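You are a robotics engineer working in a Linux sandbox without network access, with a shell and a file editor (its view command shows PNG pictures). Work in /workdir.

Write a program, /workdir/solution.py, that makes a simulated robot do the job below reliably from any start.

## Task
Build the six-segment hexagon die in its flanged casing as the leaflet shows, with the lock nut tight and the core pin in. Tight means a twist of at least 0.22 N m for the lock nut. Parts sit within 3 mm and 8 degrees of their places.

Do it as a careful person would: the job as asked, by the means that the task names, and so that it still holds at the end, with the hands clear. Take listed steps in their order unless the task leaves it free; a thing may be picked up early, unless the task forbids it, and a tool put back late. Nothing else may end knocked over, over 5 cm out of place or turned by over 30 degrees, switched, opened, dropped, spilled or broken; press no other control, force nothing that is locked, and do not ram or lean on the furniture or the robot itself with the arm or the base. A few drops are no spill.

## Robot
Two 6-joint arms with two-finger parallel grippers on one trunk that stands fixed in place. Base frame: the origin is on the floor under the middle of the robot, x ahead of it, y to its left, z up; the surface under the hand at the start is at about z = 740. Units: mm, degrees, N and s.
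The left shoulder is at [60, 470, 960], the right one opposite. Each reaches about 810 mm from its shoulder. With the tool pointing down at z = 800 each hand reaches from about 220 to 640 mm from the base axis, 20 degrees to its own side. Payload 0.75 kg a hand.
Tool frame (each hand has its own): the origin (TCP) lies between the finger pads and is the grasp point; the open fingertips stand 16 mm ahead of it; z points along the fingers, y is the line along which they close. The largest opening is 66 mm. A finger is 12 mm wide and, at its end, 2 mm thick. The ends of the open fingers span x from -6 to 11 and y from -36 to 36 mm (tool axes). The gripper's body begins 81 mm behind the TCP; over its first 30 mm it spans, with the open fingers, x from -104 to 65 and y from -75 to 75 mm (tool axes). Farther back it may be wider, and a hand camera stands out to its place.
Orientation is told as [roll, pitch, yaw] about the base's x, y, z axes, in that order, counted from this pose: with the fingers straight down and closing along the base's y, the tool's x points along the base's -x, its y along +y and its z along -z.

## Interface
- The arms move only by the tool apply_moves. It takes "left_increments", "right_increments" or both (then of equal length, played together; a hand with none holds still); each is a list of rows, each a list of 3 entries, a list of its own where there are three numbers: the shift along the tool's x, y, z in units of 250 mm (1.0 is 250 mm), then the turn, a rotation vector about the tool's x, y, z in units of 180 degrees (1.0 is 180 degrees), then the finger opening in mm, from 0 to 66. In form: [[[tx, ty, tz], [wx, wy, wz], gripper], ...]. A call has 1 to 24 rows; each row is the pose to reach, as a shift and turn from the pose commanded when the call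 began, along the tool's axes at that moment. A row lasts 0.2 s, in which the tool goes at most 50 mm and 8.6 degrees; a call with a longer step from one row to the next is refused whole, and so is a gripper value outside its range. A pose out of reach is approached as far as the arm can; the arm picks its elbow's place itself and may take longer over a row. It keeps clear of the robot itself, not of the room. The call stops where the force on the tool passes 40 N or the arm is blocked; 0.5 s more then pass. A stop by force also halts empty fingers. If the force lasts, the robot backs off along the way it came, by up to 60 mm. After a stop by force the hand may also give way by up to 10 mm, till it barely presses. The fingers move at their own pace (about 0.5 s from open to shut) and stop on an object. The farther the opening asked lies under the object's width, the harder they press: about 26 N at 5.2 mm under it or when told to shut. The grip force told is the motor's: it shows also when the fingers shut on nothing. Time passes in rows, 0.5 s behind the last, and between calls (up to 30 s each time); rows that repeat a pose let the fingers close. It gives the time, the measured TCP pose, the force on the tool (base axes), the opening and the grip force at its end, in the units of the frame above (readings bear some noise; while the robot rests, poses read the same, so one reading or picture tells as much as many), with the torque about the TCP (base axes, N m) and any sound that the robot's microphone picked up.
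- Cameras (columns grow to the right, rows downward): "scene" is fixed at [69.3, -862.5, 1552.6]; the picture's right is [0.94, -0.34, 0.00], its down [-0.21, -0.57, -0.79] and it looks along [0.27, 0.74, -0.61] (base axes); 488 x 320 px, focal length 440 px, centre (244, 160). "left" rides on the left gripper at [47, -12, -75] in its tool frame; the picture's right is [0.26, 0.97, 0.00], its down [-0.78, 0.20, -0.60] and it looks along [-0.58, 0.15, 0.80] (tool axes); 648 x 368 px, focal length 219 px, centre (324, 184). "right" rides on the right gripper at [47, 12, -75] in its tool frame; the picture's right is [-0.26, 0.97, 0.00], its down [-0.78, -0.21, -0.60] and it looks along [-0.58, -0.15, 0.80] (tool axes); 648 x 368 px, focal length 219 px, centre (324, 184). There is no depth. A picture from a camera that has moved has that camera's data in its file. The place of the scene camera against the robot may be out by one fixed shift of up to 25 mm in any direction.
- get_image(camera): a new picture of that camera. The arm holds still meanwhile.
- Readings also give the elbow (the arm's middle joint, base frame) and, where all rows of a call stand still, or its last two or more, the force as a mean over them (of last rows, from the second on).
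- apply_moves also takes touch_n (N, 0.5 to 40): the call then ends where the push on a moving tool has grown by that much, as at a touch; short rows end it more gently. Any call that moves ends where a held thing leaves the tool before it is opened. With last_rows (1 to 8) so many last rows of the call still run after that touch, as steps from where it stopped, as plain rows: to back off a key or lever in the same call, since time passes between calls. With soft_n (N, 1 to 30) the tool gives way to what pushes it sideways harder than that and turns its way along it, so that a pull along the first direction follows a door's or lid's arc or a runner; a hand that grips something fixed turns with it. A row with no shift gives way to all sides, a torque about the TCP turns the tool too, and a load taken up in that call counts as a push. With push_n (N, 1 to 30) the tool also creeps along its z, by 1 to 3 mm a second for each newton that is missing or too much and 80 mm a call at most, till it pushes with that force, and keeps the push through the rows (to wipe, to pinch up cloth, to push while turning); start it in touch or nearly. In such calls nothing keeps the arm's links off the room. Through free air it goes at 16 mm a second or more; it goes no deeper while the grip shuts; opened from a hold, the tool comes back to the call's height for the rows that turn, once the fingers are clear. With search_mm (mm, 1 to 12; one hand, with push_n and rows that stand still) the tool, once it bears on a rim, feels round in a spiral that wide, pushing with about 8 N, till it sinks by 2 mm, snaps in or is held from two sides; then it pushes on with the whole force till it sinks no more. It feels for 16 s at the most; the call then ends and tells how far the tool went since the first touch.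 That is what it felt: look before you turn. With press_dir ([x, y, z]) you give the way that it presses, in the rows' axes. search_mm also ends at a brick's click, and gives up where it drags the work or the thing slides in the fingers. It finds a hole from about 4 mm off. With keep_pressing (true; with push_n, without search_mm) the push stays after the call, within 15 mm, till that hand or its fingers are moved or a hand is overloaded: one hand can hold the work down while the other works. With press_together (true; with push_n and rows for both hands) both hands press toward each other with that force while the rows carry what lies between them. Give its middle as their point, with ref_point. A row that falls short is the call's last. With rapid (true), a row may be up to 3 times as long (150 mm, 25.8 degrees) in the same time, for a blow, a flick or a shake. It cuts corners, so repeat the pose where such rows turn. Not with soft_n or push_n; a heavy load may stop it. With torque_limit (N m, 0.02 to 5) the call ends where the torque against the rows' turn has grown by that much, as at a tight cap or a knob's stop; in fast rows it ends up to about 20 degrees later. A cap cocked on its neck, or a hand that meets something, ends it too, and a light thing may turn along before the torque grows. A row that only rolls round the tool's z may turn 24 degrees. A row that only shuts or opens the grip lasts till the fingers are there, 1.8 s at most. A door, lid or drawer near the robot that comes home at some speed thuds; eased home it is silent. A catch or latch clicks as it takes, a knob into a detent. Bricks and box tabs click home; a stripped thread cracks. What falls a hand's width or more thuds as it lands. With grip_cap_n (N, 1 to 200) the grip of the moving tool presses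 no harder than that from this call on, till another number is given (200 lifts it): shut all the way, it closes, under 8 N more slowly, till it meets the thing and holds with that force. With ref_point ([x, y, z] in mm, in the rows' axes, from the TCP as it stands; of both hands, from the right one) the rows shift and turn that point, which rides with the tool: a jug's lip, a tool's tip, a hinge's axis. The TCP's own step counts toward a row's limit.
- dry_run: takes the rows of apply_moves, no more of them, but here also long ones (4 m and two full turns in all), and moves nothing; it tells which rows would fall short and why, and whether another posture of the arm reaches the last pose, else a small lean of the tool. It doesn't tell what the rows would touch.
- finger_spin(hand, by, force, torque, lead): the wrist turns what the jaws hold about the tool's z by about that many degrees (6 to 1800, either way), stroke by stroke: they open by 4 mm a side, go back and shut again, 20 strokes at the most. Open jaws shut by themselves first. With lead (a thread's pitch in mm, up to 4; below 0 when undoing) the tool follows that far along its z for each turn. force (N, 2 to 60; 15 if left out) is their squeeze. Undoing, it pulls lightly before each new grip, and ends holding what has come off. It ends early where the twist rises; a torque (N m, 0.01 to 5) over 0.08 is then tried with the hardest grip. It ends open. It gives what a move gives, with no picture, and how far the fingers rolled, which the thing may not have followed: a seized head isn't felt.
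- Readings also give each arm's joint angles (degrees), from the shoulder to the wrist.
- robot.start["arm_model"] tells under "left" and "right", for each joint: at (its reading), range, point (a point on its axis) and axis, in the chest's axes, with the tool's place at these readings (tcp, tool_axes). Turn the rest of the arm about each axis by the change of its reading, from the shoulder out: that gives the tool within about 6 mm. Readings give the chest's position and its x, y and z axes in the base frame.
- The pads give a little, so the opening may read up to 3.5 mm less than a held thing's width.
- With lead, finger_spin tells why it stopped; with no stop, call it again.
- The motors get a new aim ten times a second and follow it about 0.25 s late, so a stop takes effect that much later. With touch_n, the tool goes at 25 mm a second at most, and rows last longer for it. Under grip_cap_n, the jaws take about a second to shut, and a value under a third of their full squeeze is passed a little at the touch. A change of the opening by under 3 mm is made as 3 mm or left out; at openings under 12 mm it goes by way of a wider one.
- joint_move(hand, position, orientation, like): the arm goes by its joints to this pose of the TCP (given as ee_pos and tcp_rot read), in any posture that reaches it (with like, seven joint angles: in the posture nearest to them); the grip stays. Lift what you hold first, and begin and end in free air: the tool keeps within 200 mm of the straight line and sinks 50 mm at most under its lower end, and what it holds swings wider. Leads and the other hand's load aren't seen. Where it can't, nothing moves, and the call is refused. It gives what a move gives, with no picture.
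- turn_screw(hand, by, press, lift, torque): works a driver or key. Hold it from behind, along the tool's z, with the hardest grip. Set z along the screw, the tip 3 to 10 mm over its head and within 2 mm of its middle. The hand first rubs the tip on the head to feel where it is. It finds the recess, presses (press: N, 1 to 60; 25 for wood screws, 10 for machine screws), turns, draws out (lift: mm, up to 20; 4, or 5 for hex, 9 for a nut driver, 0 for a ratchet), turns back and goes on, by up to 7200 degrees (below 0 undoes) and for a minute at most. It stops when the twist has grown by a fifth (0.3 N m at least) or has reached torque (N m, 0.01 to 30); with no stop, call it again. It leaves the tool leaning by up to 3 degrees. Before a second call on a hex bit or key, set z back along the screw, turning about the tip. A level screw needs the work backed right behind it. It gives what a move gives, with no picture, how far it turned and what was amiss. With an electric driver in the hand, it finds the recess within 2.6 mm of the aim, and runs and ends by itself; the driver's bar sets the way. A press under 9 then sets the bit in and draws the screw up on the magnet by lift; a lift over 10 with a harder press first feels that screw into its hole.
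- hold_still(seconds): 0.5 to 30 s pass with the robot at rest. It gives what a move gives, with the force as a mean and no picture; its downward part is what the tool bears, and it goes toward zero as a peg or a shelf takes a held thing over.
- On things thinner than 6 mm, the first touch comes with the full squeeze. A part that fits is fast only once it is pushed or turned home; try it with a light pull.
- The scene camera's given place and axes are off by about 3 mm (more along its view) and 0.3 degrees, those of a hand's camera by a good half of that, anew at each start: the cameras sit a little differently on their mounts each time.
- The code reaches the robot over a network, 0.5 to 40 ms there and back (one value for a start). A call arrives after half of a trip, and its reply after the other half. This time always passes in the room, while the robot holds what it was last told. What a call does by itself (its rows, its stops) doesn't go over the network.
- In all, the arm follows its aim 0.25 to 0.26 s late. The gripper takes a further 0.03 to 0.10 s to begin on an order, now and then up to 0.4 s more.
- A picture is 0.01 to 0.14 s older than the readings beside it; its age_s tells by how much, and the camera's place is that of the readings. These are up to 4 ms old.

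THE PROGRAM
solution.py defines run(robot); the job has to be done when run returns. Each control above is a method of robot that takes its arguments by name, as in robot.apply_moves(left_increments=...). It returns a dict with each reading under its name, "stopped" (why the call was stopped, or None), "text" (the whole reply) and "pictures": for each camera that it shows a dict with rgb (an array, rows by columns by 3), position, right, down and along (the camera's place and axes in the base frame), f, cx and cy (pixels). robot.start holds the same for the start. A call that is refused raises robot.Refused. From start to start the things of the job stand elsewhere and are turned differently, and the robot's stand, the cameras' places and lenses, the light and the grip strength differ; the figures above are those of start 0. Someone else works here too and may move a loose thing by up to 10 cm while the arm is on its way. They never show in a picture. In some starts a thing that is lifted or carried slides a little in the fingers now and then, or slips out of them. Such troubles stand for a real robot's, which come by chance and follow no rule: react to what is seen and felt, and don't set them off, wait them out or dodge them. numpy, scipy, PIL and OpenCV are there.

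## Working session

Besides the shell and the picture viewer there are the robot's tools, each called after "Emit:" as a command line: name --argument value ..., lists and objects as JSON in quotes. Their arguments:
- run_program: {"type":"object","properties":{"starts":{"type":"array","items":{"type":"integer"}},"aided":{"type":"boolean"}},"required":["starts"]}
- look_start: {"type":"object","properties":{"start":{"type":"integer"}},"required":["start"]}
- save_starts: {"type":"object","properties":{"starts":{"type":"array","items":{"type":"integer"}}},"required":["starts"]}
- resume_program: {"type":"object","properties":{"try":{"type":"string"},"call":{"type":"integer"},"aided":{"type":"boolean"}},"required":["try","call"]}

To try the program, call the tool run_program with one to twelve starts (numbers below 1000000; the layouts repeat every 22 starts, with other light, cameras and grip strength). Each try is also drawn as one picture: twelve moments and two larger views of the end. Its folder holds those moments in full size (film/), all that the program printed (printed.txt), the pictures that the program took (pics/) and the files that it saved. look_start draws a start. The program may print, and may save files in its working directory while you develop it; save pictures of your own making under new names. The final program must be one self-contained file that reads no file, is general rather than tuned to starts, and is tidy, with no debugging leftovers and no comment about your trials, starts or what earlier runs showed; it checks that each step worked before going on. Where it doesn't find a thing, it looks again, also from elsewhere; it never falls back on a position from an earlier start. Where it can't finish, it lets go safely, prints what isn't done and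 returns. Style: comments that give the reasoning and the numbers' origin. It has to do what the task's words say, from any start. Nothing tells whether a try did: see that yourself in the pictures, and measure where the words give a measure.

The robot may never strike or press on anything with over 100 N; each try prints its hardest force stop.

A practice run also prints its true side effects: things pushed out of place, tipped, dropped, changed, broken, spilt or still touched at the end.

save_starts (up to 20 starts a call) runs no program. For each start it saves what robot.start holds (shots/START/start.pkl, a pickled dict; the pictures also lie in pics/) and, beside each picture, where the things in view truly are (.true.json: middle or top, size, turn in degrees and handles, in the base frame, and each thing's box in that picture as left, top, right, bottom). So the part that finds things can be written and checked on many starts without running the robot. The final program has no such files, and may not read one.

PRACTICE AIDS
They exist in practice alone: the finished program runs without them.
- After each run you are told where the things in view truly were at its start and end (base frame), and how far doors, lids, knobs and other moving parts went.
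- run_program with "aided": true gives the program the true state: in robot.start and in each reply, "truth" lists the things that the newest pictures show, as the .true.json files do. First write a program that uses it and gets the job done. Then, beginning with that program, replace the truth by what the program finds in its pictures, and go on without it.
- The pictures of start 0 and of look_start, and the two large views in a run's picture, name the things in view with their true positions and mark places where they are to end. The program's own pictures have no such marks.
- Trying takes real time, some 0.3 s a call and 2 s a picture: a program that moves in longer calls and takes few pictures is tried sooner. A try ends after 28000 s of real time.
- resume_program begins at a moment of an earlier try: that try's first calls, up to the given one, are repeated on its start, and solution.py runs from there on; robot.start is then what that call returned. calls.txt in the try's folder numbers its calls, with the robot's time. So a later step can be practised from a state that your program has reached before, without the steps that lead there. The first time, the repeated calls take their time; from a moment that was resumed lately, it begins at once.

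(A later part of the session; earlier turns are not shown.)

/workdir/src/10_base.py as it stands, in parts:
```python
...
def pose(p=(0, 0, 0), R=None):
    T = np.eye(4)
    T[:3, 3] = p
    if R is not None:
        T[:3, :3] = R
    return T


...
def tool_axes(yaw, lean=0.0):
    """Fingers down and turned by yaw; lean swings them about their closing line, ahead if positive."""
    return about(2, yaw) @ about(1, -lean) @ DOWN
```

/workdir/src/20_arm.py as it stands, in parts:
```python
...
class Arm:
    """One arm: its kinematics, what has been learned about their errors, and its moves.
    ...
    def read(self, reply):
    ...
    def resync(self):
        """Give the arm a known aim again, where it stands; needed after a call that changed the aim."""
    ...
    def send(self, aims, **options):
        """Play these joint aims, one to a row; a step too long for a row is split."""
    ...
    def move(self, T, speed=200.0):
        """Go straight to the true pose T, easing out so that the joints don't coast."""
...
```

```bash
cd /workdir && cat dev/vis0.py dev/blob0.py dev/an3.py dev/an4.py dev/mont.py dev/crop.py dev/layouts.py
```

```text
import numpy as np, cv2
from kin import *
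def pose(R=None,p=None):
    T=np.eye(4)
    if R is not None: T[:3,:3]=R
    if p is not None: T[:3,3]=p
    return T
def inv(T): return pose(T[:3,:3].T,-T[:3,:3].T@T[:3,3])
def xf(T,P): return P@T[:3,:3].T+T[:3,3]
def rz(a): return rv([0,0,a])
def ngon(n,r,a0=0):
    a=np.radians(a0)+np.arange(n)*2*np.pi/n
    return np.c_[np.cos(a),np.sin(a)]*r
def hexa(af): return ngon(6,af/np.sqrt(3),30)
class Shape:
    def __init__(s):
        s.P=np.zeros((0,3)); s.T=np.zeros((0,3)); s.id=np.zeros(0,int); s.cells=[]; s.cyl=[]; s.k=0; s.verts=[]
    def add(s,P,T):
        s.P=np.r_[s.P,P]; s.T=np.r_[s.T,T]; s.id=np.r_[s.id,np.full(len(P),s.k)]; s.k+=1
    def line(s,a,b,n):
        a=np.array(a,float);b=np.array(b,float); t=np.linspace(0,1,n+2)[1:-1,None]
        s.add(a+t*(b-a),np.tile((b-a)/np.linalg.norm(b-a),(n,1)))
    def loop(s,poly,z,n):
        for a,b in zip(poly,np.roll(poly,-1,0)): s.line([*a,z],[*b,z],n)
    def arc(s,r,z,n,a0=0,a1=360):
        a=np.radians(a0+(np.arange(n)+.5)/n*(a1-a0))
        s.add(np.c_[r*np.cos(a),r*np.sin(a),a*0+z],np.c_[-np.sin(a),np.cos(a),a*0])
    def cell(s,secs,sign=1):
        N=[];D=[]
        for (z0,A),(z1,B) in zip(secs,secs[1:]):
            a=np.c_[A,np.full(len(A),z0)]; b=np.c_[B,np.full(len(B),z1)]
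            n=np.cross(np.roll(a,-1,0)-a,b-a); n/=np.linalg.norm(n,axis=1)[:,None]
            N.append(n); D.append((n*a).sum(1))
        N.append([[0,0,-1],[0,0,1]]); D.append([-secs[0][0],secs[-1][0]])
        s.cells.append((np.concatenate(N),np.concatenate(D),sign))
        if sign>0: s.verts.append(np.concatenate([np.c_[A,np.full(len(A),z)] for z,A in secs]))
    def chord(s,P,C):
        L=np.zeros(len(P)); V=C-P; ln=np.linalg.norm(V,axis=1)
        for N,D,sg in s.cells:
            a=V@N.T; b=D-P@N.T
            t=b/np.where(np.abs(a)<1e-9,1e-9,a)
            hi=np.minimum(np.where(a>-1e-9,t,1).min(1),1); lo=np.maximum(np.where(a<=-1e-9,t,0).max(1),0)
            L+=sg*np.maximum(hi-lo,0)*ln
        return L
    def edges(s,C):
        P=[s.P];T=[s.T];I=[s.id]; k=s.k
        for r,z0,z1,n in s.cyl:
            d=np.hypot(C[0],C[1]); a0=np.arctan2(C[1],C[0]); da=np.arccos(min(r/d,1))
            for a in (a0-da,a0+da):
                z=np.linspace(z0,z1,n+2)[1:-1]
                P.append(np.c_[z*0+r*np.cos(a),z*0+r*np.sin(a),z] if d>r+1 else np.c_[z*0,z*0,z*0-1e3]); T.append(np.tile([0,0,1.],(n,1))); I.append(np.full(n,k)); k+=1
        return np.concatenate(P),np.concatenate(T),np.concatenate(I)
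G=dict(fh=22.,br=25.,bh=34.,bc=.8,paf=38.6,pz=24.,pc=1.,haf=13.8,hz=8.,hc=.8,fr=46.,fw=29.,
       si=6.9,so=18.9,sg=.3,sh=28.,sci=.8,sco=1.2,
       rr=24.5,raf=38.8,rc=1.,rh=16.,nr=29.,nh=30.,nc=1.,nb=13.,nbc=1.,nt=4.,eaf=13.,eh=38.,ec=.8,eb=3.5,
       pr=3.,phr=6.,ph=66.,phh=14.)
def casing(g):
    s=Shape(); fr,fw=g['fr'],g['fw']; a=np.degrees(np.arcsin(fw/fr)); x=np.sqrt(fr*fr-fw*fw)
    t=np.radians(np.linspace(-a,a,9)); half=np.c_[np.cos(t),np.sin(t)]*fr; F=np.r_[half,-half]
    s.cell([(0,F),(g['fh'],F)])
    for z in (0,g['fh']):
        s.arc(fr,z,30,-a,a); s.arc(fr,z,30,180-a,180+a); s.line([-x,fw,z],[x,fw,z],36); s.line([-x,-fw,z],[x,-fw,z],36)
    for u in (-x,x):
        for v in (-fw,fw): s.line([u,v,0],[u,v,g['fh']],8)
    br,bh=g['br'],g['bh']
    s.cell([(g['fh'],ngon(32,br)),(bh-g['bc'],ngon(32,br)),(bh,ngon(32,br-g['bc']))])
    s.arc(br,g['fh'],60); s.arc(br-g['bc'],bh,90)
    for af,z0,z1,c,n in ((g['paf'],g['pz'],bh,g['pc'],14),(g['haf'],g['hz'],g['pz'],g['hc'],5)):
        s.cell([(z0,hexa(af)),(z1-c,hexa(af))],-1); s.cell([(z1-c,hexa(af)),(z1,hexa(af+2*c))],-1)
        s.loop(hexa(af),z0,n); s.loop(hexa(af),z1-c,n); s.loop(hexa(af+2*c),z1,n)
    return s
def segment(g):
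    s=Shape(); m=(g['si']+g['so'])/2
    def sec(i,o):
        w=lambda r: r*np.tan(np.pi/6)-g['sg']
        return np.array([[i-m,-w(i)],[o-m,-w(o)],[o-m,w(o)],[i-m,w(i)]])
    A=sec(g['si'],g['so']); B=sec(g['si']+g['sci'],g['so']-g['sco']); h=g['sh']
    s.cell([(0,A),(h-g['sco'],A),(h,B)])
    for z,S in ((0,A),(h,B)):
        for k,n in enumerate((9,14,9,5)): s.line([*S[k],z],[*S[(k+1)%4],z],n)
    s.line([*A[1],h-g['sco']],[*A[2],h-g['sco']],14); s.line([*A[3],h-g['sci']],[*A[0],h-g['sci']],5)
    for a in A: s.line([*a,0],[*a,h-1],14)
    return s
def ring(g):
    s=Shape(); r,h,c,af=g['rr'],g['rh'],g['rc'],g['raf']
    s.cell([(0,ngon(32,r)),(h,ngon(32,r))]); s.cell([(0,hexa(af)),(h-c,hexa(af))],-1); s.cell([(h-c,hexa(af)),(h,hexa(af+2*c))],-1)
    s.arc(r,0,90); s.arc(r,h,90); s.cyl.append((r,0,h,8))
    s.loop(hexa(af),0,14); s.loop(hexa(af),h-c,14); s.loop(hexa(af+2*c),h,14)
    return s
def nut(g):
    s=Shape(); r,h,c,b=g['nr'],g['nh'],g['nc'],g['nb']
    s.cell([(0,ngon(32,r)),(h-c,ngon(32,r)),(h,ngon(32,r-c))]); s.cell([(h-g['nt'],ngon(32,b+.07)),(h-g['nbc'],ngon(32,b+.07))],-1); s.cell([(h-g['nbc'],ngon(32,b+.07)),(h,ngon(32,b+g['nbc']+.07))],-1)
    s.cell([(0,ngon(32,25.5)),(h-g['nt'],ngon(32,25.5))],-1)
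    s.arc(r,0,90); s.arc(r,h-c,90); s.arc(r-c,h,90); s.arc(b,h-g['nbc'],50); s.arc(b+g['nbc'],h,50); s.arc(b,h-g['nt'],50); s.cyl.append((r,0,h-c,14))
    return s
def ejector(g):
    s=Shape(); af,h,c=g['eaf'],g['eh'],g['ec']
    s.cell([(0,hexa(af-2*c)),(c,hexa(af)),(h-c,hexa(af)),(h,hexa(af-2*c))])
    s.loop(hexa(af-2*c),0,5); s.loop(hexa(af-2*c),h,5); s.loop(hexa(af),c,5); s.loop(hexa(af),h-c,5); s.arc(g['eb'],h,16)
    for a in hexa(af): s.line([*a,c],[*a,h-c],16)
    return s
def pin(g):
    s=Shape(); r,R,h,k=g['pr'],g['phr'],g['ph'],g['ph']-g['phh']
    s.cell([(0,ngon(16,r)),(k,ngon(16,r))]); s.cell([(k,ngon(16,R)),(h,ngon(16,R))])
    s.arc(r,0,14); s.arc(R,k,24); s.arc(R,h,24); s.cyl+=[(r,0,k,24),(R,k,h,8)]
    return s
MAKE={'flanged casing':casing,'carbide segment':segment,'clamp ring':ring,'lock nut':nut,'hex ejector':ejector,'core pin':pin}
class Pic:
    def __init__(s,d):
        s.rgb=d['rgb']; s.f=d['f']; s.c=np.array([d['cx']-.5,d['cy']-.5])
        s.T=pose(Rot.from_matrix(np.c_[d['right'],d['down'],d['along']]).as_matrix(),d['position'])
        I=np.sqrt(s.rgb.astype(np.float32)+6)*16; s.I=cv2.GaussianBlur(I,(0,0),.6)
        dark=(cv2.GaussianBlur(s.rgb,(0,0),1).max(2)<45).astype(np.uint8)
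        n,lab=cv2.connectedComponents(dark); keep=np.unique(lab[-1]); m=np.isin(lab,keep[keep>0]).astype(np.uint8)
        s.mask=cv2.dilate(m,np.ones((5,5),np.uint8))
    def proj(s,Pc): return Pc[:,:2]/np.maximum(Pc[:,2:],1e-3)*s.f+s.c
    def free(s,uv):
        h,w=s.mask.shape; ok=(uv[:,0]>2)&(uv[:,0]<w-3)&(uv[:,1]>2)&(uv[:,1]<h-3)
        i=np.clip(np.rint(uv).astype(int),0,[w-1,h-1]); return ok&(s.mask[i[:,1],i[:,0]]==0)
    def peaks(s,uv,n,r):
        o=np.arange(-r-1,r+1.01,.5); t=np.c_[-n[:,1],n[:,0]]; A=0
        for k,w in ((-1.3,.3),(0,.4),(1.3,.3)):
            X=(uv+t*k)[:,None]+n[:,None]*o[None,:,None]
            A=A+w*cv2.remap(s.I,X.astype(np.float32),None,cv2.INTER_CUBIC,borderMode=cv2.BORDER_REPLICATE)
        g=np.linalg.norm(A[:,2:]-A[:,:-2],axis=2); a,b,c=g[:,:-2],g[:,1:-1],g[:,2:]
        pk=(b>a)&(b>=c); S=o[2:-2]+.25*(a-c)/np.minimum(a-2*b+c,-1e-6)*pk
        return S,np.where(pk,b*b/(b*b+12**2),0)
def sample(pic,bodies,k):
    sh,T=bodies[k]; C=inv(T)[:3,3]; P,Tn,I=sh.edges(C); Pc=xf(T,P); uv=pic.proj(Pc)
    ok=(Pc[:,2]>20)&pic.free(uv); idx=np.where(ok)[0]
    if len(idx):
        for j,(s2,T2) in enumerate(bodies):
            if j!=k and (len(bodies)>3 and np.linalg.norm(np.cross(T2[:3,3],T[:3,3]))/np.linalg.norm(T[:3,3])>70): continue
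            Ti=inv(T2); idx=idx[s2.chord(xf(Ti,Pc[idx]),Ti[:3,3])<.4]
    d=pic.proj(Pc[idx]+.1*Tn[idx]@T[:3,:3].T)-uv[idx]; l=np.linalg.norm(d,axis=1); ok=l>.1*pic.f/Pc[idx,2]*.15
    idx=idx[ok]; d=d[ok]/l[ok,None]
    return idx,uv[idx],np.c_[d[:,1],-d[:,0]]
def draw(pic,bodies,sc=2,box=None,gam=.7):
    x0,y0,x1,y1=box or (0,0,648,368)
    M=np.array([[sc,0,(-x0+.5)*sc-.5],[0,sc,(-y0+.5)*sc-.5]],float)
    im=cv2.warpAffine(pic.rgb[:,:,::-1].copy(),M,(int((x1-x0)*sc),int((y1-y0)*sc)),flags=cv2.INTER_CUBIC); im=(255*(im/255.)**gam).astype(np.uint8)
    for k in range(len(bodies)):
        idx,uv,n=sample(pic,bodies,k)
        for u in uv: 
            q=M@np.r_[u,1]; cv2.circle(im,(int(q[0]*16),int(q[1]*16)),int(8 if sc<3 else 16),(0,0,255),-1,cv2.LINE_AA,4)
    return im
def assign(S,W,cur,sig):
    w=W*np.exp(-.5*((S-cur[:,None])/sig)**2); t=w.sum(1)
    return (w*S).sum(1)/(t+1e-9),t/(t+.25)
def fit_cam(pic,world,Tc,sigs=(4,3,2,1.5,1,.7,.6),dof=range(6),prior=(5,5,5,5,5,5)):
    """camera pose from all bodies"""
    Tc=Tc.copy()
    for sig in sigs:
        bodies=[(s,inv(Tc)@T) for s,T in world]; Ps=[];U=[];N=[]
        for k,(s,T) in enumerate(bodies):
            if T[2,3]<30: continue
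            idx,uv,n=sample(pic,bodies,k); Ps.append(xf(T,s.edges(inv(T)[:3,3])[0][idx])); U.append(uv); N.append(n)
        P=np.concatenate(Ps);U=np.concatenate(U);N=np.concatenate(N)
        if len(P)<20: return Tc,0,None
        S,W=pic.peaks(U,N,np.ceil(2.5*sig+1))
        a=np.c_[N,-(N*P[:,:2]).sum(1)/P[:,2]]*pic.f/P[:,2:]
        J=np.c_[a,np.cross(P,a)*np.pi/180]; x=np.zeros(6)
        wd=np.clip(100/P[:,2],0,1)
        for it in range(6):
            m,w=assign(S,W,J@x,sig); H=(J.T*w*wd)@J+np.diag(1/np.array(prior)**2); x=np.linalg.solve(H,(J.T*w*wd)@m)
        Tc=Tc@inv(pose(rv(x[3:]),x[:3]))
    return Tc,w.mean(),H
def coarse(pic,world,Tc,r=30):
    bodies=[(s,inv(Tc)@T) for s,T in world]; U=[];N=[];Ps=[]
    m=pic.mask; pic.mask=m*0
    for k,(s,T) in enumerate(bodies):
        if T[2,3]<30: continue
        idx,uv,n=sample(pic,bodies,k); P=xf(T,s.edges(inv(T)[:3,3])[0][idx]); st=max(1,int(T[2,3]/60)); Ps.append(P[::st]); N.append(n[::st])
    pic.mask=m
    P=np.concatenate(Ps);N=np.concatenate(N)
    I=cv2.GaussianBlur(pic.I,(0,0),1.2); gx=cv2.Sobel(I,-1,1,0)/8; gy=cv2.Sobel(I,-1,0,1)/8
    M=[]
    for a in np.arange(8)*np.pi/8:
        g=np.linalg.norm(gx*np.cos(a)+gy*np.sin(a),axis=2); o=np.linalg.norm(-gx*np.sin(a)+gy*np.cos(a),axis=2); g=np.maximum(g-o,0); M.append(np.where(m>0,.1,g/(g+6)))
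    M=np.pad(np.array(M),((0,0),(1,1),(1,1)),constant_values=.1); b=np.rint(np.arctan2(N[:,1],N[:,0])/np.pi*8).astype(int)%8
    best=(-1,None)
    for dz in (-10,0,10):
      for a in np.arange(-7,7.1,.5):
        for c in np.arange(-7,7.1,.5):
            D=pose(rv([a,c,0]),[0,0,dz]); uv=np.clip(np.rint(pic.proj(xf(D,P))).astype(int)+1,0,[649,369])
            sc=M[b,uv[:,1],uv[:,0]].mean()
            if sc>best[0]: best=(sc,D)
    return Tc@inv(best[1])
from vis0 import *
def foreground(pic):
    f=cv2.GaussianBlur(pic.rgb.astype(np.float32),(0,0),1.0)+8
    L=np.log(f); a=L[...,1]-L[...,0]; b=L[...,1]-L[...,2]; l=L.mean(2)
    gx=cv2.Sobel(L,-1,1,0)/8; gy=cv2.Sobel(L,-1,0,1)/8; g=np.sqrt((gx*gx+gy*gy).mean(2))
    ok=(a>.05)&(b>0)&(pic.mask==0)&(g<.01)&(l>4)
    a0,b0=np.median(a[ok]),np.median(b[ok])
    mat=(np.hypot(a-a0,b-b0)<.6*np.hypot(a0,b0*.5))&(g<.035)
    n,lab,stt,_=cv2.connectedComponentsWithStats(mat.astype(np.uint8),connectivity=4)
    big=stt[:,4]>1500; big[0]=False
    return ~big[lab]
def blobs(pic):
    fg=foreground(pic).astype(np.uint8)
    fg=cv2.erode(fg,np.ones((3,3),np.uint8))
    n,lab,stt,cen=cv2.connectedComponentsWithStats(fg); out=[]
    for i in range(1,n):
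        x,y,w,h,A=stt[i]
        if A<15 or x==0 or y==0 or x+w==648 or y+h==368 or (pic.mask[lab==i]).any(): continue
        out.append((cen[i],A))
    return out
import pickle,sys,json; sys.path.insert(0,'/workdir/dev')
from blob0 import *
from mont import montage
from scipy.optimize import least_squares
np.set_printoptions(precision=2,suppress=True,linewidth=200)
SH={k:f(G) for k,f in MAKE.items()}
OUT=[]
for run,arm,nmax in (('006_start14','right',32),('006_start36','right',32),('006_start14','left',4),('006_start36','left',4)):
    st,LOG=pickle.load(open(f'/workdir/runs/{run}/log.pkl','rb'))
    world=[(SH[t['name']],pose(rz(t['yaw']),[*t['centre'][:2],t['foot_top_z'][0]])) for t in st['truth'] if t['name'] in SH]
    K=Kin(st,arm); ls=[l for l in LOG if l[0]=='pic' and l[1]==arm][:nmax]; D=[]
    for l in ls:
        pic=Pic(l[3]); r=l[4]; Tt=pose(rpy(*r[arm+'_tcp_rot']),r[arm+'_ee_pos']); q=K.ik(Tt[:3,3],Tt[:3,:3],np.array(r[arm+'_joint angles'])[K.k])
        D.append((pic,q,inv(Tt)@pic.T,np.array([b[0] for b in blobs(pic)]).reshape(-1,2),l))
    cen=np.array([xf(T,np.array([0,0,np.concatenate(s.verts)[:,2].max()*.55])) for s,T in world])
    def cam(d,x):
        p,R=K.fk(d[1]+x[:6]); return pose(R,p+x[6:9])@d[2]
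    def res(x):
        r=[]
        for d in D:
            if not len(d[3]): continue
            uv=d[0].proj(xf(inv(cam(d,x)),cen)); e=d[3][:,None]-uv[None]; j=np.linalg.norm(e,axis=2).argmin(1); r.append(e[np.arange(len(j)),j].ravel())
        return np.concatenate(r+[x*.5])
    x=np.zeros(9)
    for fs in (15,6,3): x=least_squares(res,x,loss='cauchy',f_scale=fs).x
    print(run,arm,x,np.median(np.abs(res(x))),len(res(x))//2)
    for d in D: OUT.append((run,arm,d[0],d[1],d[2],cam(d,x),d[4]))
    if run=='006_start14' and arm=='right':
        ims=[draw(d[0],[(s,inv(cam(d,x))@B) for s,B in world],1.5) for d in (D[0],D[1],D[16],D[20])]
        cv2.imwrite('/workdir/v/a.png',montage(ims,2))
pickle.dump(OUT,open('/workdir/dev/cal0.pkl','wb'))
import pickle,sys,json; sys.path.insert(0,'/workdir/dev')
from vis0 import *
from mont import montage
np.set_printoptions(precision=2,suppress=True,linewidth=200)
OUT=[o for o in pickle.load(open('/workdir/dev/cal0.pkl','rb')) if o[1]=='right' and o[0]=='006_start14'][:27]
st,_=pickle.load(open('/workdir/runs/006_start14/log.pkl','rb'))
names=[t['name'] for t in st['truth'] if t['name'] in MAKE]
TB=[pose(rz(t['yaw']),[*t['centre'][:2],t['foot_top_z'][0]]) for t in st['truth'] if t['name'] in MAKE]; TB0=[T.copy() for T in TB]
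g=dict(G); keys=[k for k in g if k not in('fr','fw','bh','sh','rh','nh','eh','ph','si')]
SH={k:f(g) for k,f in MAKE.items()}
cams=[]
for o in OUT:
    T,q,H=fit_cam(o[2],[(SH[n],B) for n,B in zip(names,TB)],o[5],sigs=(5,4,3,2,1.5),prior=(3,3,3,1,1,1)); cams.append(T)
nb=len(TB); nc=len(cams); ns=len(keys); NP=6*nc+3*nb+ns
for sig in (2,2,1.5,1.5,1,1,1,.7,.7,.7,.5,.5):
    SH={k:f(g) for k,f in MAKE.items()}
    DS={}
    for j,k in enumerate(keys):
        g2=dict(g); g2[k]+=.01
        for n,f in MAKE.items():
            s2=f(g2)
            if np.abs(s2.P-SH[n].P).max()>1e-6: DS.setdefault(n,[]).append((j,s2))
    blocks=[]
    for i,(o,Tc) in enumerate(zip(OUT,cams)):
        pic=o[2]; bodies=[(SH[n],inv(Tc)@B) for n,B in zip(names,TB)]
        for k,(s,T) in enumerate(bodies):
            if T[2,3]<30: continue
            idx,uv,N=sample(pic,bodies,k)
            if len(idx)<5: continue
            C=inv(T)[:3,3]; Pb=s.edges(C)[0][idx]; P=xf(T,Pb)
            S,W=pic.peaks(uv,N,np.ceil(2.5*sig+1))
            a=np.c_[N,-(N*P[:,:2]).sum(1)/P[:,2]]*pic.f/P[:,2:]; ab=a@T[:3,:3]; aw=a@Tc[:3,:3].T
            J=[a,np.cross(P,a)*np.pi/180,aw[:,:2],np.cross(Pb,ab)[:,2:]*np.pi/180]; cols=list(range(6*i,6*i+6))+list(range(6*nc+3*k,6*nc+3*k+3))
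            for j,s2 in DS[names[k]]:
                J.append((((s2.edges(C)[0][idx]-Pb)/.01)*ab).sum(1)[:,None]); cols.append(6*nc+3*nb+j)
            blocks.append((np.array(cols),np.concatenate(J,1),S,W,np.clip(100/P[:,2],0,1)))
    x=np.zeros(NP)
    for it in range(4):
        H=np.diag(np.r_[np.full(6*nc,.05),np.full(3*nb,1.),np.full(ns,.3)]); b=np.zeros(NP)
        for k in range(nb):
            d=np.r_[TB0[k][:2,3]-TB[k][:2,3],logR(TB0[k][:3,:3]@TB[k][:3,:3].T)[2]]; b[6*nc+3*k:6*nc+3*k+3]+=d
        for cols,J,S,W,wd in blocks:
            m,w=assign(S,W,J@x[cols],sig); w=w*wd; H[np.ix_(cols,cols)]+=(J.T*w)@J; b[cols]+=(J.T*w)@m
        x=np.linalg.solve(H,b)
    for i in range(nc): cams[i]=cams[i]@inv(pose(rv(x[6*i+3:6*i+6]),x[6*i:6*i+3]))
    for k in range(nb):
        d=x[6*nc+3*k:6*nc+3*k+3]; TB[k]=pose(rz(d[2])@TB[k][:3,:3],TB[k][:3,3]+[d[0],d[1],0])
    for j,k in enumerate(keys): g[k]+=x[6*nc+3*nb+j]
print({k:round(float(v),2) for k,v in g.items()})
for n,a,b in zip(names,TB,TB0): print(n,a[:2,3]-b[:2,3],logR(a[:3,:3]@b[:3,:3].T)[2].round(1),end='; ')
SH={k:f(g) for k,f in MAKE.items()}
pickle.dump((g,names,TB,cams,[o[3:5] for o in OUT],[o[2].T for o in OUT]),open('/workdir/dev/cal1.pkl','wb'))
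ims=[draw(OUT[i][2],[(SH[n],inv(cams[i])@B) for n,B in zip(names,TB)],3,(40,0,460,180)) for i in (0,1,16)]
cv2.imwrite('/workdir/v/a.png',montage(ims,1))
import sys, cv2, numpy as np
def montage(ims, cols, w=None):
    h=max(i.shape[0] for i in ims); w=max(i.shape[1] for i in ims)
    rows=(len(ims)+cols-1)//cols
    out=np.zeros((rows*h,cols*w,3),np.uint8)
    for k,i in enumerate(ims):
        r,c=divmod(k,cols); out[r*h:r*h+i.shape[0],c*w:c*w+i.shape[1]]=i
    return out
if __name__=='__main__':
    out=sys.argv[1]; cols=int(sys.argv[2]); sc=float(sys.argv[3])
    ims=[]
    for f in sys.argv[4:]:
        i=cv2.imread(f); i=cv2.resize(i,None,fx=sc,fy=sc,interpolation=cv2.INTER_CUBIC if sc>1 else cv2.INTER_AREA)
        cv2.putText(i,'/'.join(f.split('/')[-3:])[-40:],(3,12),0,0.4,(0,0,255),1); ims.append(i)
    cv2.imwrite(out,montage(ims,cols))
import sys,cv2,numpy as np
sys.path.insert(0,'/workdir/dev')
from mont import montage
def crop(im,cx,cy,w,h,sc,gam=1.0):
    if isinstance(im,str): im=cv2.imread(im)
    M=np.array([[sc,0,-(cx-w/2)*sc],[0,sc,-(cy-h/2)*sc]],float)
    o=cv2.warpAffine(im,M,(int(w*sc),int(h*sc)),flags=cv2.INTER_CUBIC)
    if gam!=1: o=(255*(o/255.)**gam).astype(np.uint8)
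    return o
import pickle, json, numpy as np
for s in range(22):
    st=pickle.load(open(f'shots/{s}/start.pkl','rb'))
    t=json.load(open(f'shots/{s}/pics/000_scene.true.json'))['things']
    print(s,'cam',st['pictures']['scene']['position'],st['pictures']['scene']['f'],st['pictures']['left']['f'],st['pictures']['left']['rgb'].shape,'L',st['left_ee_pos'],'R',st['right_ee_pos'], st['chest position'])
    print('   ','; '.join(f"{x['name'].split()[-1]} {int(x['centre'][0])},{int(x['centre'][1])},{int(x['foot_top_z'][0])} y{int(x['yaw'])}"+(f" T{x['tilt']}" if x['tilt'] else '') for x in t))
```

```bash
cd /workdir && cat runs/007_start0/log.txt runs/007_start4/log.txt; for s in 1 2 3 5 6 7 8 9 10; do cat runs/007_start$s/log.txt; done; ls runs/007_start3 runs/007_start3/pics | head -50; rm dev/cal0.pkl
```

```text
left slack [0.27 0.79 0.41 0.13 0.08 0.36] sag [-0.03  1.28  0.77  0.1  -0.13  0.08]
0 [ 0.59  3.16 -2.22] [-0.01 -3.84  2.98] [-0.71  0.26  0.38] [ 0.59  0.06 -0.82] [-0.21  1.96 -0.62] [-0.69 -0.2  -0.2 ]
1 [ 1.9  -1.46  6.44] [ 0.1   0.64 -1.26] [-0.9  -0.06  0.24] [0.6  0.54 0.54] [-1.2   0.94 -1.86] [ 0.21  0.09 -0.2 ]
2 [-2.1  -0.75 -0.6 ] [-0.1   0.35  0.2 ] [-0.    0.45  0.4 ] [-0.    1.25 -0.9 ] [-0.3   0.35 -0.5 ] [ 0. -0. -0.]
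3 [-0.58 -0.71  1.67] [ 0.02 -0.31 -1.03] [ 0.92 -1.91  2.27] [ 0.52 -1.11  2.07] [-1.68  3.09 -2.43] [-0.18 -0.37 -0.1 ]
4 [-7.17 -6.68  4.15] [ 0.03  0.52 -0.85] [-0.77  1.62 -0.75] [-0.47  0.12 -0.15] [0.13 0.72 0.05] [-0.77 -0.14  0.5 ]
5 [-0.57 -0.46 -0.38] [ 0.13  0.64 -0.88] [ 0.63 -1.66  4.92] [ 0.63 -0.36 -2.88] [ 0.43 -1.16  1.72] [ 1.22  0.67 -0.11]
6 [ 2.91 -3.84  5.43] [-0.69  0.16 -1.17] [-0.39 -0.44  1.53] [-0.49 -0.64 -0.67] [-0.89  0.96 -0.37] [-0.   -0.78  0.  ]
7 [ 3.03  8.77 -1.35] [-2.17  1.57 -2.85] [-0.27 -1.53  1.75] [ 0.03 -1.13  0.85] [-0.07 -1.03  0.45] [-0.26 -0.31  0.  ]
8 [ 0.4  -1.89  1.54] [ 0.1  -0.59 -0.36] [ 0.4  -0.99  2.24] [-0.6   0.61 -1.66] [ 1.8  -2.29  3.64] [ 0.18  0.37 -0.2 ]
9 [ 0.47  0.86 -0.66] [-0.63 -2.84 -0.36] [-0.53  1.36  0.34] [ 0.07  0.36 -3.36] [-0.83  1.06 -0.16] [ 0.01 -0.14 -0.2 ]
10 [-5.69 -4.49  2.96] [ 0.01 -0.59  2.66] [-0.19  1.21 -2.84] [-0.19 -0.19 -1.24] [-0.29  0.81  0.36] [-0.33 -0.24 -0.1 ]
11 [-1.34 -0.51 -0.46] [-0.34 -0.71 -0.66] [1.46 0.29 0.74] [ 0.16 -0.61 -0.66] [ 0.96 -1.01  2.44] [0.27 0.17 0.2 ]
right slack [0.4  0.83 0.26 0.03 0.2  0.51] sag [ 0.01  1.3   0.52  0.01 -0.06 -0.01]
0 [-1.01 -0.44  0.48] [-0.71 -0.34 -1.92] [-0.91 -0.94 -1.72] [ 0.39  1.46 -0.52] [-0.41 -0.64  1.28] [-0.44 -0.1  -0.1 ]
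1 [-0.1  -1.46  1.44] [0.8  1.64 0.24] [-1.3  -1.26  0.04] [-0.4   0.84 -0.36] [-0.8  -0.46  1.74] [ 0.24 -0.45 -0.1 ]
2 [-0.6  -0.25  1.9 ] [ 0.6  -2.85 -1.  ] [1.8  1.95 2.1 ] [-0.4  -1.25 -1.  ] [0.5  0.55 0.9 ] [ 0.55 -0.19 -0.4 ]
3 [1.72 2.59 2.47] [-0.88 -0.01 -0.03] [-1.68 -3.21 -2.33] [0.32 1.59 0.77] [ 0.12 -0.71  0.27] [ 0.59  0.23 -0.5 ]
4 [-7.47 -2.88  0.95] [-0.37 -0.58  1.65] [1.03 1.12 1.55] [ 1.53 -1.28  1.15] [1.63 2.32 0.55] [-0.23  0.59 -0.  ]
5 [-1.97 -0.56 -0.58] [-0.67  0.04  1.32] [0.83 1.34 0.42] [-1.87 -3.66 -0.88] [1.33 2.54 3.92] [-0.13  0.15  0.1 ]
6 [-2.59 -0.44 -1.57] [ 1.51 -0.24 -1.07] [1.61 0.76 3.43] [1.71 3.46 2.43] [-1.09 -1.24 -1.87] [-0.22 -0.05 -0.5 ]
7 [ 1.03  8.57 -2.55] [1.73 0.97 1.85] [ 0.03 -2.63 -2.45] [ 1.23 -0.23  0.55] [-0.27 -0.73  0.25] [0.87 0.21 0.4 ]
8 [0.2  1.41 0.54] [-1.8  -2.39 -1.16] [-0.5  -0.09 -0.06] [0.1  1.01 3.14] [-1.1   0.21 -0.46] [ 0.19 -0.23 -0.2 ]
9 [-0.83 -0.24 -0.96] [ 0.47 -2.74 -3.06] [-0.13  1.16  1.44] [-1.13 -0.04  0.34] [-0.03  1.66 -0.06] [-0.5  -0.03  0.5 ]
10 [-7.19 -4.79  1.66] [-1.19 -2.59 -1.24] [-0.49  2.61 -0.34] [1.61 0.41 2.76] [-2.69 -2.99 -4.04] [ 0.27 -0.17 -0.1 ]
11 [-2.04 -0.01 -0.36] [-0.14 -4.51 -3.16] [ 0.56  1.79 -0.66] [-0.54  0.09  0.14] [-0.34  1.29  0.74] [ 0.05 -0.22  0.5 ]
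left slack [0.31 0.68 0.33 0.05 0.07 0.18] sag [ 0.04  1.25  0.57  0.02 -0.19 -0.01]
0 [ 1.19 -0.64 -1.42] [-0.21 -1.64  2.08] [-0.81  0.56  0.08] [-0.01  0.26 -2.42] [-0.81  1.26  2.08] [-0.37 -0.6  -0.1 ]
1 [ 1.9  -1.96  7.04] [-1.1  -0.66  2.64] [-0.5   0.54  0.84] [-0.8   1.54  0.34] [ 0.7  -0.06  0.54] [-0.32 -0.38  0.  ]
2 [-0.3  -1.75  1.4 ] [ 0.4  -1.05  1.1 ] [ 0.5  -0.85  0.7 ] [ 0.3  -0.25  0.4 ] [0.1  0.25 0.1 ] [ 0.04 -0.42 -0.1 ]
3 [ 0.22 -0.21 -1.03] [-0.58 -0.91  3.57] [ 0.42 -1.21  1.27] [-0.08  1.49 -1.73] [ 0.22  0.39 -0.03] [ 0.09 -0.21  0.2 ]
4 [-6.27 -3.88  2.05] [-1.77  0.62 -2.05] [-0.27  0.92 -1.55] [-0.47  2.22 -1.25] [ 1.33 -0.98  2.45] [-0.08  0.06  0.2 ]
5 [-0.27 -0.56 -2.48] [-0.37  0.84 -1.18] [-0.07  0.54 -0.68] [ 0.43 -0.06 -0.28] [ 0.53 -0.26 -0.08] [0.14 0.01 0.1 ]
6 [ 1.91 -1.24 -1.17] [-0.59  1.06  0.13] [0.11 0.46 0.43] [-0.39  0.16 -0.87] [-0.19  0.26 -0.67] [-0.06 -0.08 -0.2 ]
7 [ 1.83  8.47 -1.75] [-0.47 -0.13  1.75] [-0.27 -0.13  0.65] [0.23 0.07 0.15] [ 0.43 -0.1  -0.1 ]
8 [ 0.7  -0.69  1.24] [ 0.2  -0.39 -1.66] [-1.6   2.91 -5.66] [-1.2   1.61 -1.46] [ 0.7  -1.49  2.24] [-0.54 -0.33  0.1 ]
9 [-0.13  1.56 -1.56] [-0.53  0.76 -0.16] [ 0.67 -1.64  0.24] [-0.23  1.06  1.14] [ 0.47 -0.34 -0.46] [ 0.36 -0.04 -0.1 ]
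10 [-6.69 -2.39  1.96] [-1.69  2.11 -2.54] [ 0.61 -1.59  4.36] [ 1.11 -0.79  3.26] [ 0.21 -0.39 -0.84] [ 0.  -0.  -0.2]
11 [-1.44 -0.41 -1.56] [-0.24  1.29 -1.06] [-1.04 -0.01 -0.56] [ 2.16 -4.11  3.54] [-0.44 -0.01  1.14] [ 0.36 -0.04  0.2 ]
right slack [0.37 0.63 0.67 0.06 0.03 0.4 ] sag [-0.08  1.2   0.78 -0.15 -0.16 -0.16]
0 [-3.01 -0.54 -1.62] [1.99 1.46 4.78] [1.99 1.36 2.98] [-1.21  0.56 -0.92] [-1.81 -1.44 -3.42] [-0.54  0.33 -0.1 ]
1 [-0.9  -1.76  1.54] [-1.   -0.96 -5.86] [-0.6  -0.16 -1.86] [0.2  1.44 1.94] [-0.5   0.84  0.54] [-0.22 -0.05 -0.4 ]
2 [-1.9  -1.85  1.5 ] [1.6  1.95 5.1 ] [1.2  1.45 2.5 ] [-1.3  -2.75 -5.9 ] [-0.    1.35  1.1 ] [-0.63  0.13 -0.1 ]
3 [ 0.72  0.29 -1.73] [0.72 0.09 0.17] [ 0.02 -0.51  0.27] [0.52 1.29 0.37] [ 0.62 -0.91  0.37] [-0.29 -0.12 -0.2 ]
4 [-7.27 -4.38  1.65] [2.23 2.12 4.15] [-3.27 -2.18 -5.25] [1.03 1.92 4.15] [-0.67 -1.18 -1.95] [-0.19  0.23  0.  ]
5 [-3.37 -0.56 -2.78] [0.43 3.14 1.92] [1.63 1.84 2.42] [1.73 0.04 2.62] [ 0.83 -0.96  2.12] [0.29 0.12 0.  ]
6 [1.51 0.06 3.13] [ 0.51 -3.04 -3.37] [1.61 1.96 2.63] [1.31 2.86 0.93] [-1.19 -2.34 -4.57] [-0.14  0.01  0.  ]
7 [ 1.13  8.07 -2.85] [ 1.33 -0.13  2.75] [ 1.23 -0.33  0.65] [0.63 2.27 2.05] [1.03 2.47 2.15] [ 0.27 -0.17 -0.1 ]
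8 [0.3  0.71 4.64] [0.8  0.11 2.64] [-0.4  -0.39 -0.36] [-0.3   0.11  1.84] [ 1.3  -0.69 -1.06] [0.23 0.19 0.1 ]
9 [-1.73 -0.14 -1.96] [-0.13  0.06  1.24] [-0.53 -0.14  1.14] [-0.43  0.16  0.94] [-0.53  0.06  0.74] [ 0.13 -0.15 -0.  ]
10 [-7.09 -3.69  2.26] [1.91 0.71 4.06] [-2.39 -0.69 -1.04] [-0.79 -1.69 -3.14] [2.91 1.51 4.26] [-0.55  0.19  0.3 ]
11 [-3.14 -1.81 -6.46] [-0.14  0.39  0.14] [1.36 1.39 2.54] [ 0.36 -0.21 -0.46] [-0.74 -1.51 -2.56] [-0.19  0.23  0.5 ]
left slack [0.36 0.71 0.39 0.08 0.03 0.25] sag [-0.02  1.29  0.61 -0.01  0.1  -0.07]
right slack [0.28 0.99 0.03 0.04 0.33 0.45] sag [ 0.04  1.19  0.85 -0.02 -0.04 -0.01]
left slack [0.38 0.94 0.28 0.03 0.26 0.54] sag [-0.01  1.25  0.84 -0.11 -0.06  0.02]
right slack [0.26 0.95 0.2  0.2  0.19 0.2 ] sag [-0.02  1.3   0.71  0.05  0.02  0.01]
left slack [0.38 0.85 0.3  0.13 0.12 0.26] sag [ 0.09  1.41  0.64 -0.03  0.02  0.03]
right slack [0.17 0.93 0.14 0.25 0.22 0.24] sag [-0.05  1.35  0.49  0.04 -0.06 -0.  ]
left slack [0.27 0.83 0.43 0.21 0.13 0.24] sag [ 0.02  1.28  0.63 -0.05 -0.02 -0.02]
right slack [0.3  0.89 0.32 0.23 0.18 0.18] sag [ 0.03  1.36  0.45 -0.03  0.04 -0.04]
left slack [0.27 1.11 0.03 0.13 0.39 0.4 ] sag [ 0.12  1.43  0.48 -0.02  0.04  0.2 ]
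right slack [0.36 1.02 0.03 0.14 0.45 0.26] sag [-0.05  1.07  0.87  0.1  -0.12 -0.29]
left slack [0.38 0.82 0.26 0.15 0.14 0.22] sag [ 0.01  1.36  0.46 -0.01  0.13  0.16]
right slack [0.28 0.7  0.41 0.15 0.1  0.37] sag [ 0.07  1.38  0.34 -0.19  0.09 -0.09]
left slack [0.37 0.96 0.3  0.03 0.06 0.33] sag [ 0.03  1.34  0.63 -0.02 -0.09  0.05]
right slack [0.26 0.85 0.43 0.25 0.16 0.34] sag [ 0.04  1.17  0.78 -0.03 -0.24  0.11]
left slack [0.26 0.88 0.06 0.28 0.23 0.3 ] sag [-0.07  1.25  0.94  0.12 -0.02 -0.01]
right slack [0.22 0.81 0.19 0.12 0.22 0.29] sag [-0.06  1.17  1.15  0.12 -0.4  -0.  ]
left slack [0.33 0.91 0.05 0.06 0.27 0.2 ] sag [-0.03  1.23  0.62 -0.   -0.32  0.07]
right slack [0.29 0.89 0.32 0.08 0.25 0.3 ] sag [ 0.01  1.31  0.68  0.05 -0.07 -0.1 ]
runs/007_start3:
calls.txt
film
film.png
log.pkl
log.txt
pics
printed.txt
solution.py

runs/007_start3/pics:
000_left.json
000_left.png
000_right.json
000_right.png
000_scene.json
000_scene.png
007_left.json
007_left.png
009_left.json
009_left.png
012_left.json
012_left.png
014_left.json
014_left.png
018_left.json
018_left.png
020_left.json
020_left.png
023_left.json
023_left.png
032_right.json
032_right.png
034_right.json
034_right.png
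037_right.json
037_right.png
039_right.json
039_right.png
043_right.json
043_right.png
045_right.json
045_right.png
048_right.json
048_right.png
```

```bash
cd /workdir && cat > dev/exp2.py <<'EOF'


import pickle
def run(robot):
    a=Arm(robot,'right'); out=open('log.txt','w'); L=[]
    np.set_printoptions(precision=2,suppress=True,linewidth=220)
    l=Arm(robot,'left'); l.resync(); l.move(pose([260,430,1000],tool_axes(0)))
    a.resync(); a.move(pose([330,-40,880],tool_axes(40)))
    c=a.aim.copy(); rng=np.random.default_rng(0)
    def go(tag,aims):
        a.send(aims); L.append((tag,np.array(aims)-c,a.q-c,a.reply['right_wrist_force'],a.reply['clock']))
    # staircases, all joints
    for v in list(np.arange(0,1.51,.1))+list(np.arange(1.4,-1.51,-.1))+list(np.arange(-1.4,1.01,.1)):
        go('stair',[c+v])
    for t in (1,3):
        a.read(robot.hold_still(seconds=t)); L.append(('hold',np.array([a.aim-c]),a.q-c,0,a.reply['clock']))
    # dither
    for name,amp,n,rep in (('d1',1.5,18,1),('d2',1.2,9,2),('d3',2.5,18,1)):
        for i in range(6):
            d=rng.choice([-1.5,1.5],6); go('kick',[c+d*.5,c+d,c+d])
            A=amp*np.array([.5,1,.7,.4,.4,.5])*np.linspace(1,.25,n)[:,None]*((-1.)**np.arange(n))[:,None]
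            go(name,list(np.repeat(c+A,rep,0))+[c,c])
    pickle.dump(L,open('log.pkl','wb'))
EOF
cat src/10_base.py src/20_arm.py dev/exp2.py > solution.py
```

```text
(no output)
```

Emit:
run_program --starts '[1,6]'

```text
start 1: the program ran to its end; ended at 182 s after 121 calls; force stops 0; side effects: none; picture: runs/008_start1/film.png
truly, at the start (base frame, mm): flanged casing middle [300.0, -90.0, 757.0], turned -22.0 degrees; hex ejector middle [465.0, -338.0, 759.0], turned -146.0 degrees; carbide segment middle [386.0, -155.0, 754.0], turned -82.0 degrees; carbide segment middle [270.0, 152.0, 754.0], turned 65.0 degrees; carbide segment middle [381.0, 140.0, 754.0], turned -172.0 degrees; carbide segment middle [473.0, 167.0, 754.0], turned -91.0 degrees; carbide segment middle [616.0, -126.0, 754.0], turned -23.0 degrees; carbide segment middle [395.0, 93.0, 754.0], turned 77.0 degrees; clamp ring middle [259.0, -248.0, 748.0], turned 107.0 degrees; core pin middle [490.0, -199.0, 779.0], turned -93.0 degrees; lock nut middle [416.0, 7.0, 755.0], turned 113.0 degrees; pin block middle [491.0, -178.0, 753.0], turned -93.0 degrees
truly, at the end (base frame, mm): flanged casing middle [300.0, -90.0, 757.0], turned -22.0 degrees; hex ejector middle [465.0, -338.0, 759.0], turned -146.0 degrees; carbide segment middle [386.0, -155.0, 754.0], turned -82.0 degrees; carbide segment middle [270.0, 152.0, 754.0], turned 65.0 degrees; carbide segment middle [381.0, 140.0, 754.0], turned -172.0 degrees; carbide segment middle [473.0, 167.0, 754.0], turned -91.0 degrees; carbide segment middle [616.0, -126.0, 754.0], turned -23.0 degrees; carbide segment middle [395.0, 93.0, 754.0], turned 77.0 degrees; clamp ring middle [259.0, -248.0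, 748.0], turned 107.0 degrees; core pin middle [490.0, -199.0, 779.0], turned -93.0 degrees; lock nut middle [416.0, 7.0, 755.0], turned 113.0 degrees; pin block middle [491.0, -178.0, 753.0], turned -93.0 degrees; thumb nut middle [285.0, 400.0, 748.0], turned -90.0 degrees; keeper disc middle [390.0, 375.0, 748.0], turned -75.0 degrees; cassette base middle [415.0, 530.0, 769.0], turned -90.0 degrees; yellow hexagon punch middle [510.0, 365.0, 778.0], turned -90.0 degrees

start 6: the program ran to its end; ended at 182 s after 121 calls; force stops 0; side effects: none; picture: runs/008_start6/film.png
truly, at the start (base frame, mm): flanged casing middle [518.0, 20.0, 757.0], turned -167.0 degrees; hex ejector middle [365.0, -138.0, 747.0], turned -37.0 degrees; carbide segment middle [326.0, -163.0, 754.0], turned 144.0 degrees; carbide segment middle [596.0, 5.0, 754.0], turned 25.0 degrees; carbide segment middle [440.0, 28.0, 754.0], turned -91.0 degrees; carbide segment middle [377.0, 42.0, 754.0], turned -31.0 degrees; carbide segment middle [324.0, -17.0, 754.0], turned 127.0 degrees; carbide segment middle [271.0, -88.0, 754.0], turned -128.0 degrees; clamp ring middle [382.0, -91.0, 748.0], turned -67.0 degrees; core pin middle [537.0, -162.0, 779.0], turned -53.0 degrees; lock nut middle [395.0, -209.0, 755.0], turned 95.0 degrees; pin block middle [525.0, -145.0, 753.0], turned -53.0 degrees
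truly, at the end (base frame, mm): flanged casing middle [518.0, 20.0, 757.0], turned -167.0 degrees; hex ejector middle [365.0, -138.0, 747.0], turned -37.0 degrees; carbide segment middle [326.0, -163.0, 754.0], turned 144.0 degrees; carbide segment middle [596.0, 5.0, 754.0], turned 25.0 degrees; carbide segment middle [440.0, 28.0, 754.0], turned -91.0 degrees; carbide segment middle [377.0, 42.0, 754.0], turned -31.0 degrees; carbide segment middle [324.0, -17.0, 754.0], turned 127.0 degrees; carbide segment middle [271.0, -88.0, 754.0], turned -128.0 degrees; clamp ring middle [382.0, -91.0, 748.0], turned -67.0 degrees; core pin middle [537.0, -162.0, 779.0], turned -53.0 degrees; lock nut middle [395.0, -209.0, 755.0], turned 95.0 degrees; thumb nut middle [285.0, 450.0, 748.0], turned -90.0 degrees; pin block middle [525.0, -145.0, 753.0], turned -53.0 degrees; keeper disc middle [390.0, 425.0, 748.0], turned -75.0 degrees; cassette base middle [415.0, 580.0, 769.0], turned -90.0 degrees; yellow hexagon punch middle [510.0, 415.0, 778.0], turned -90.0 degrees
```

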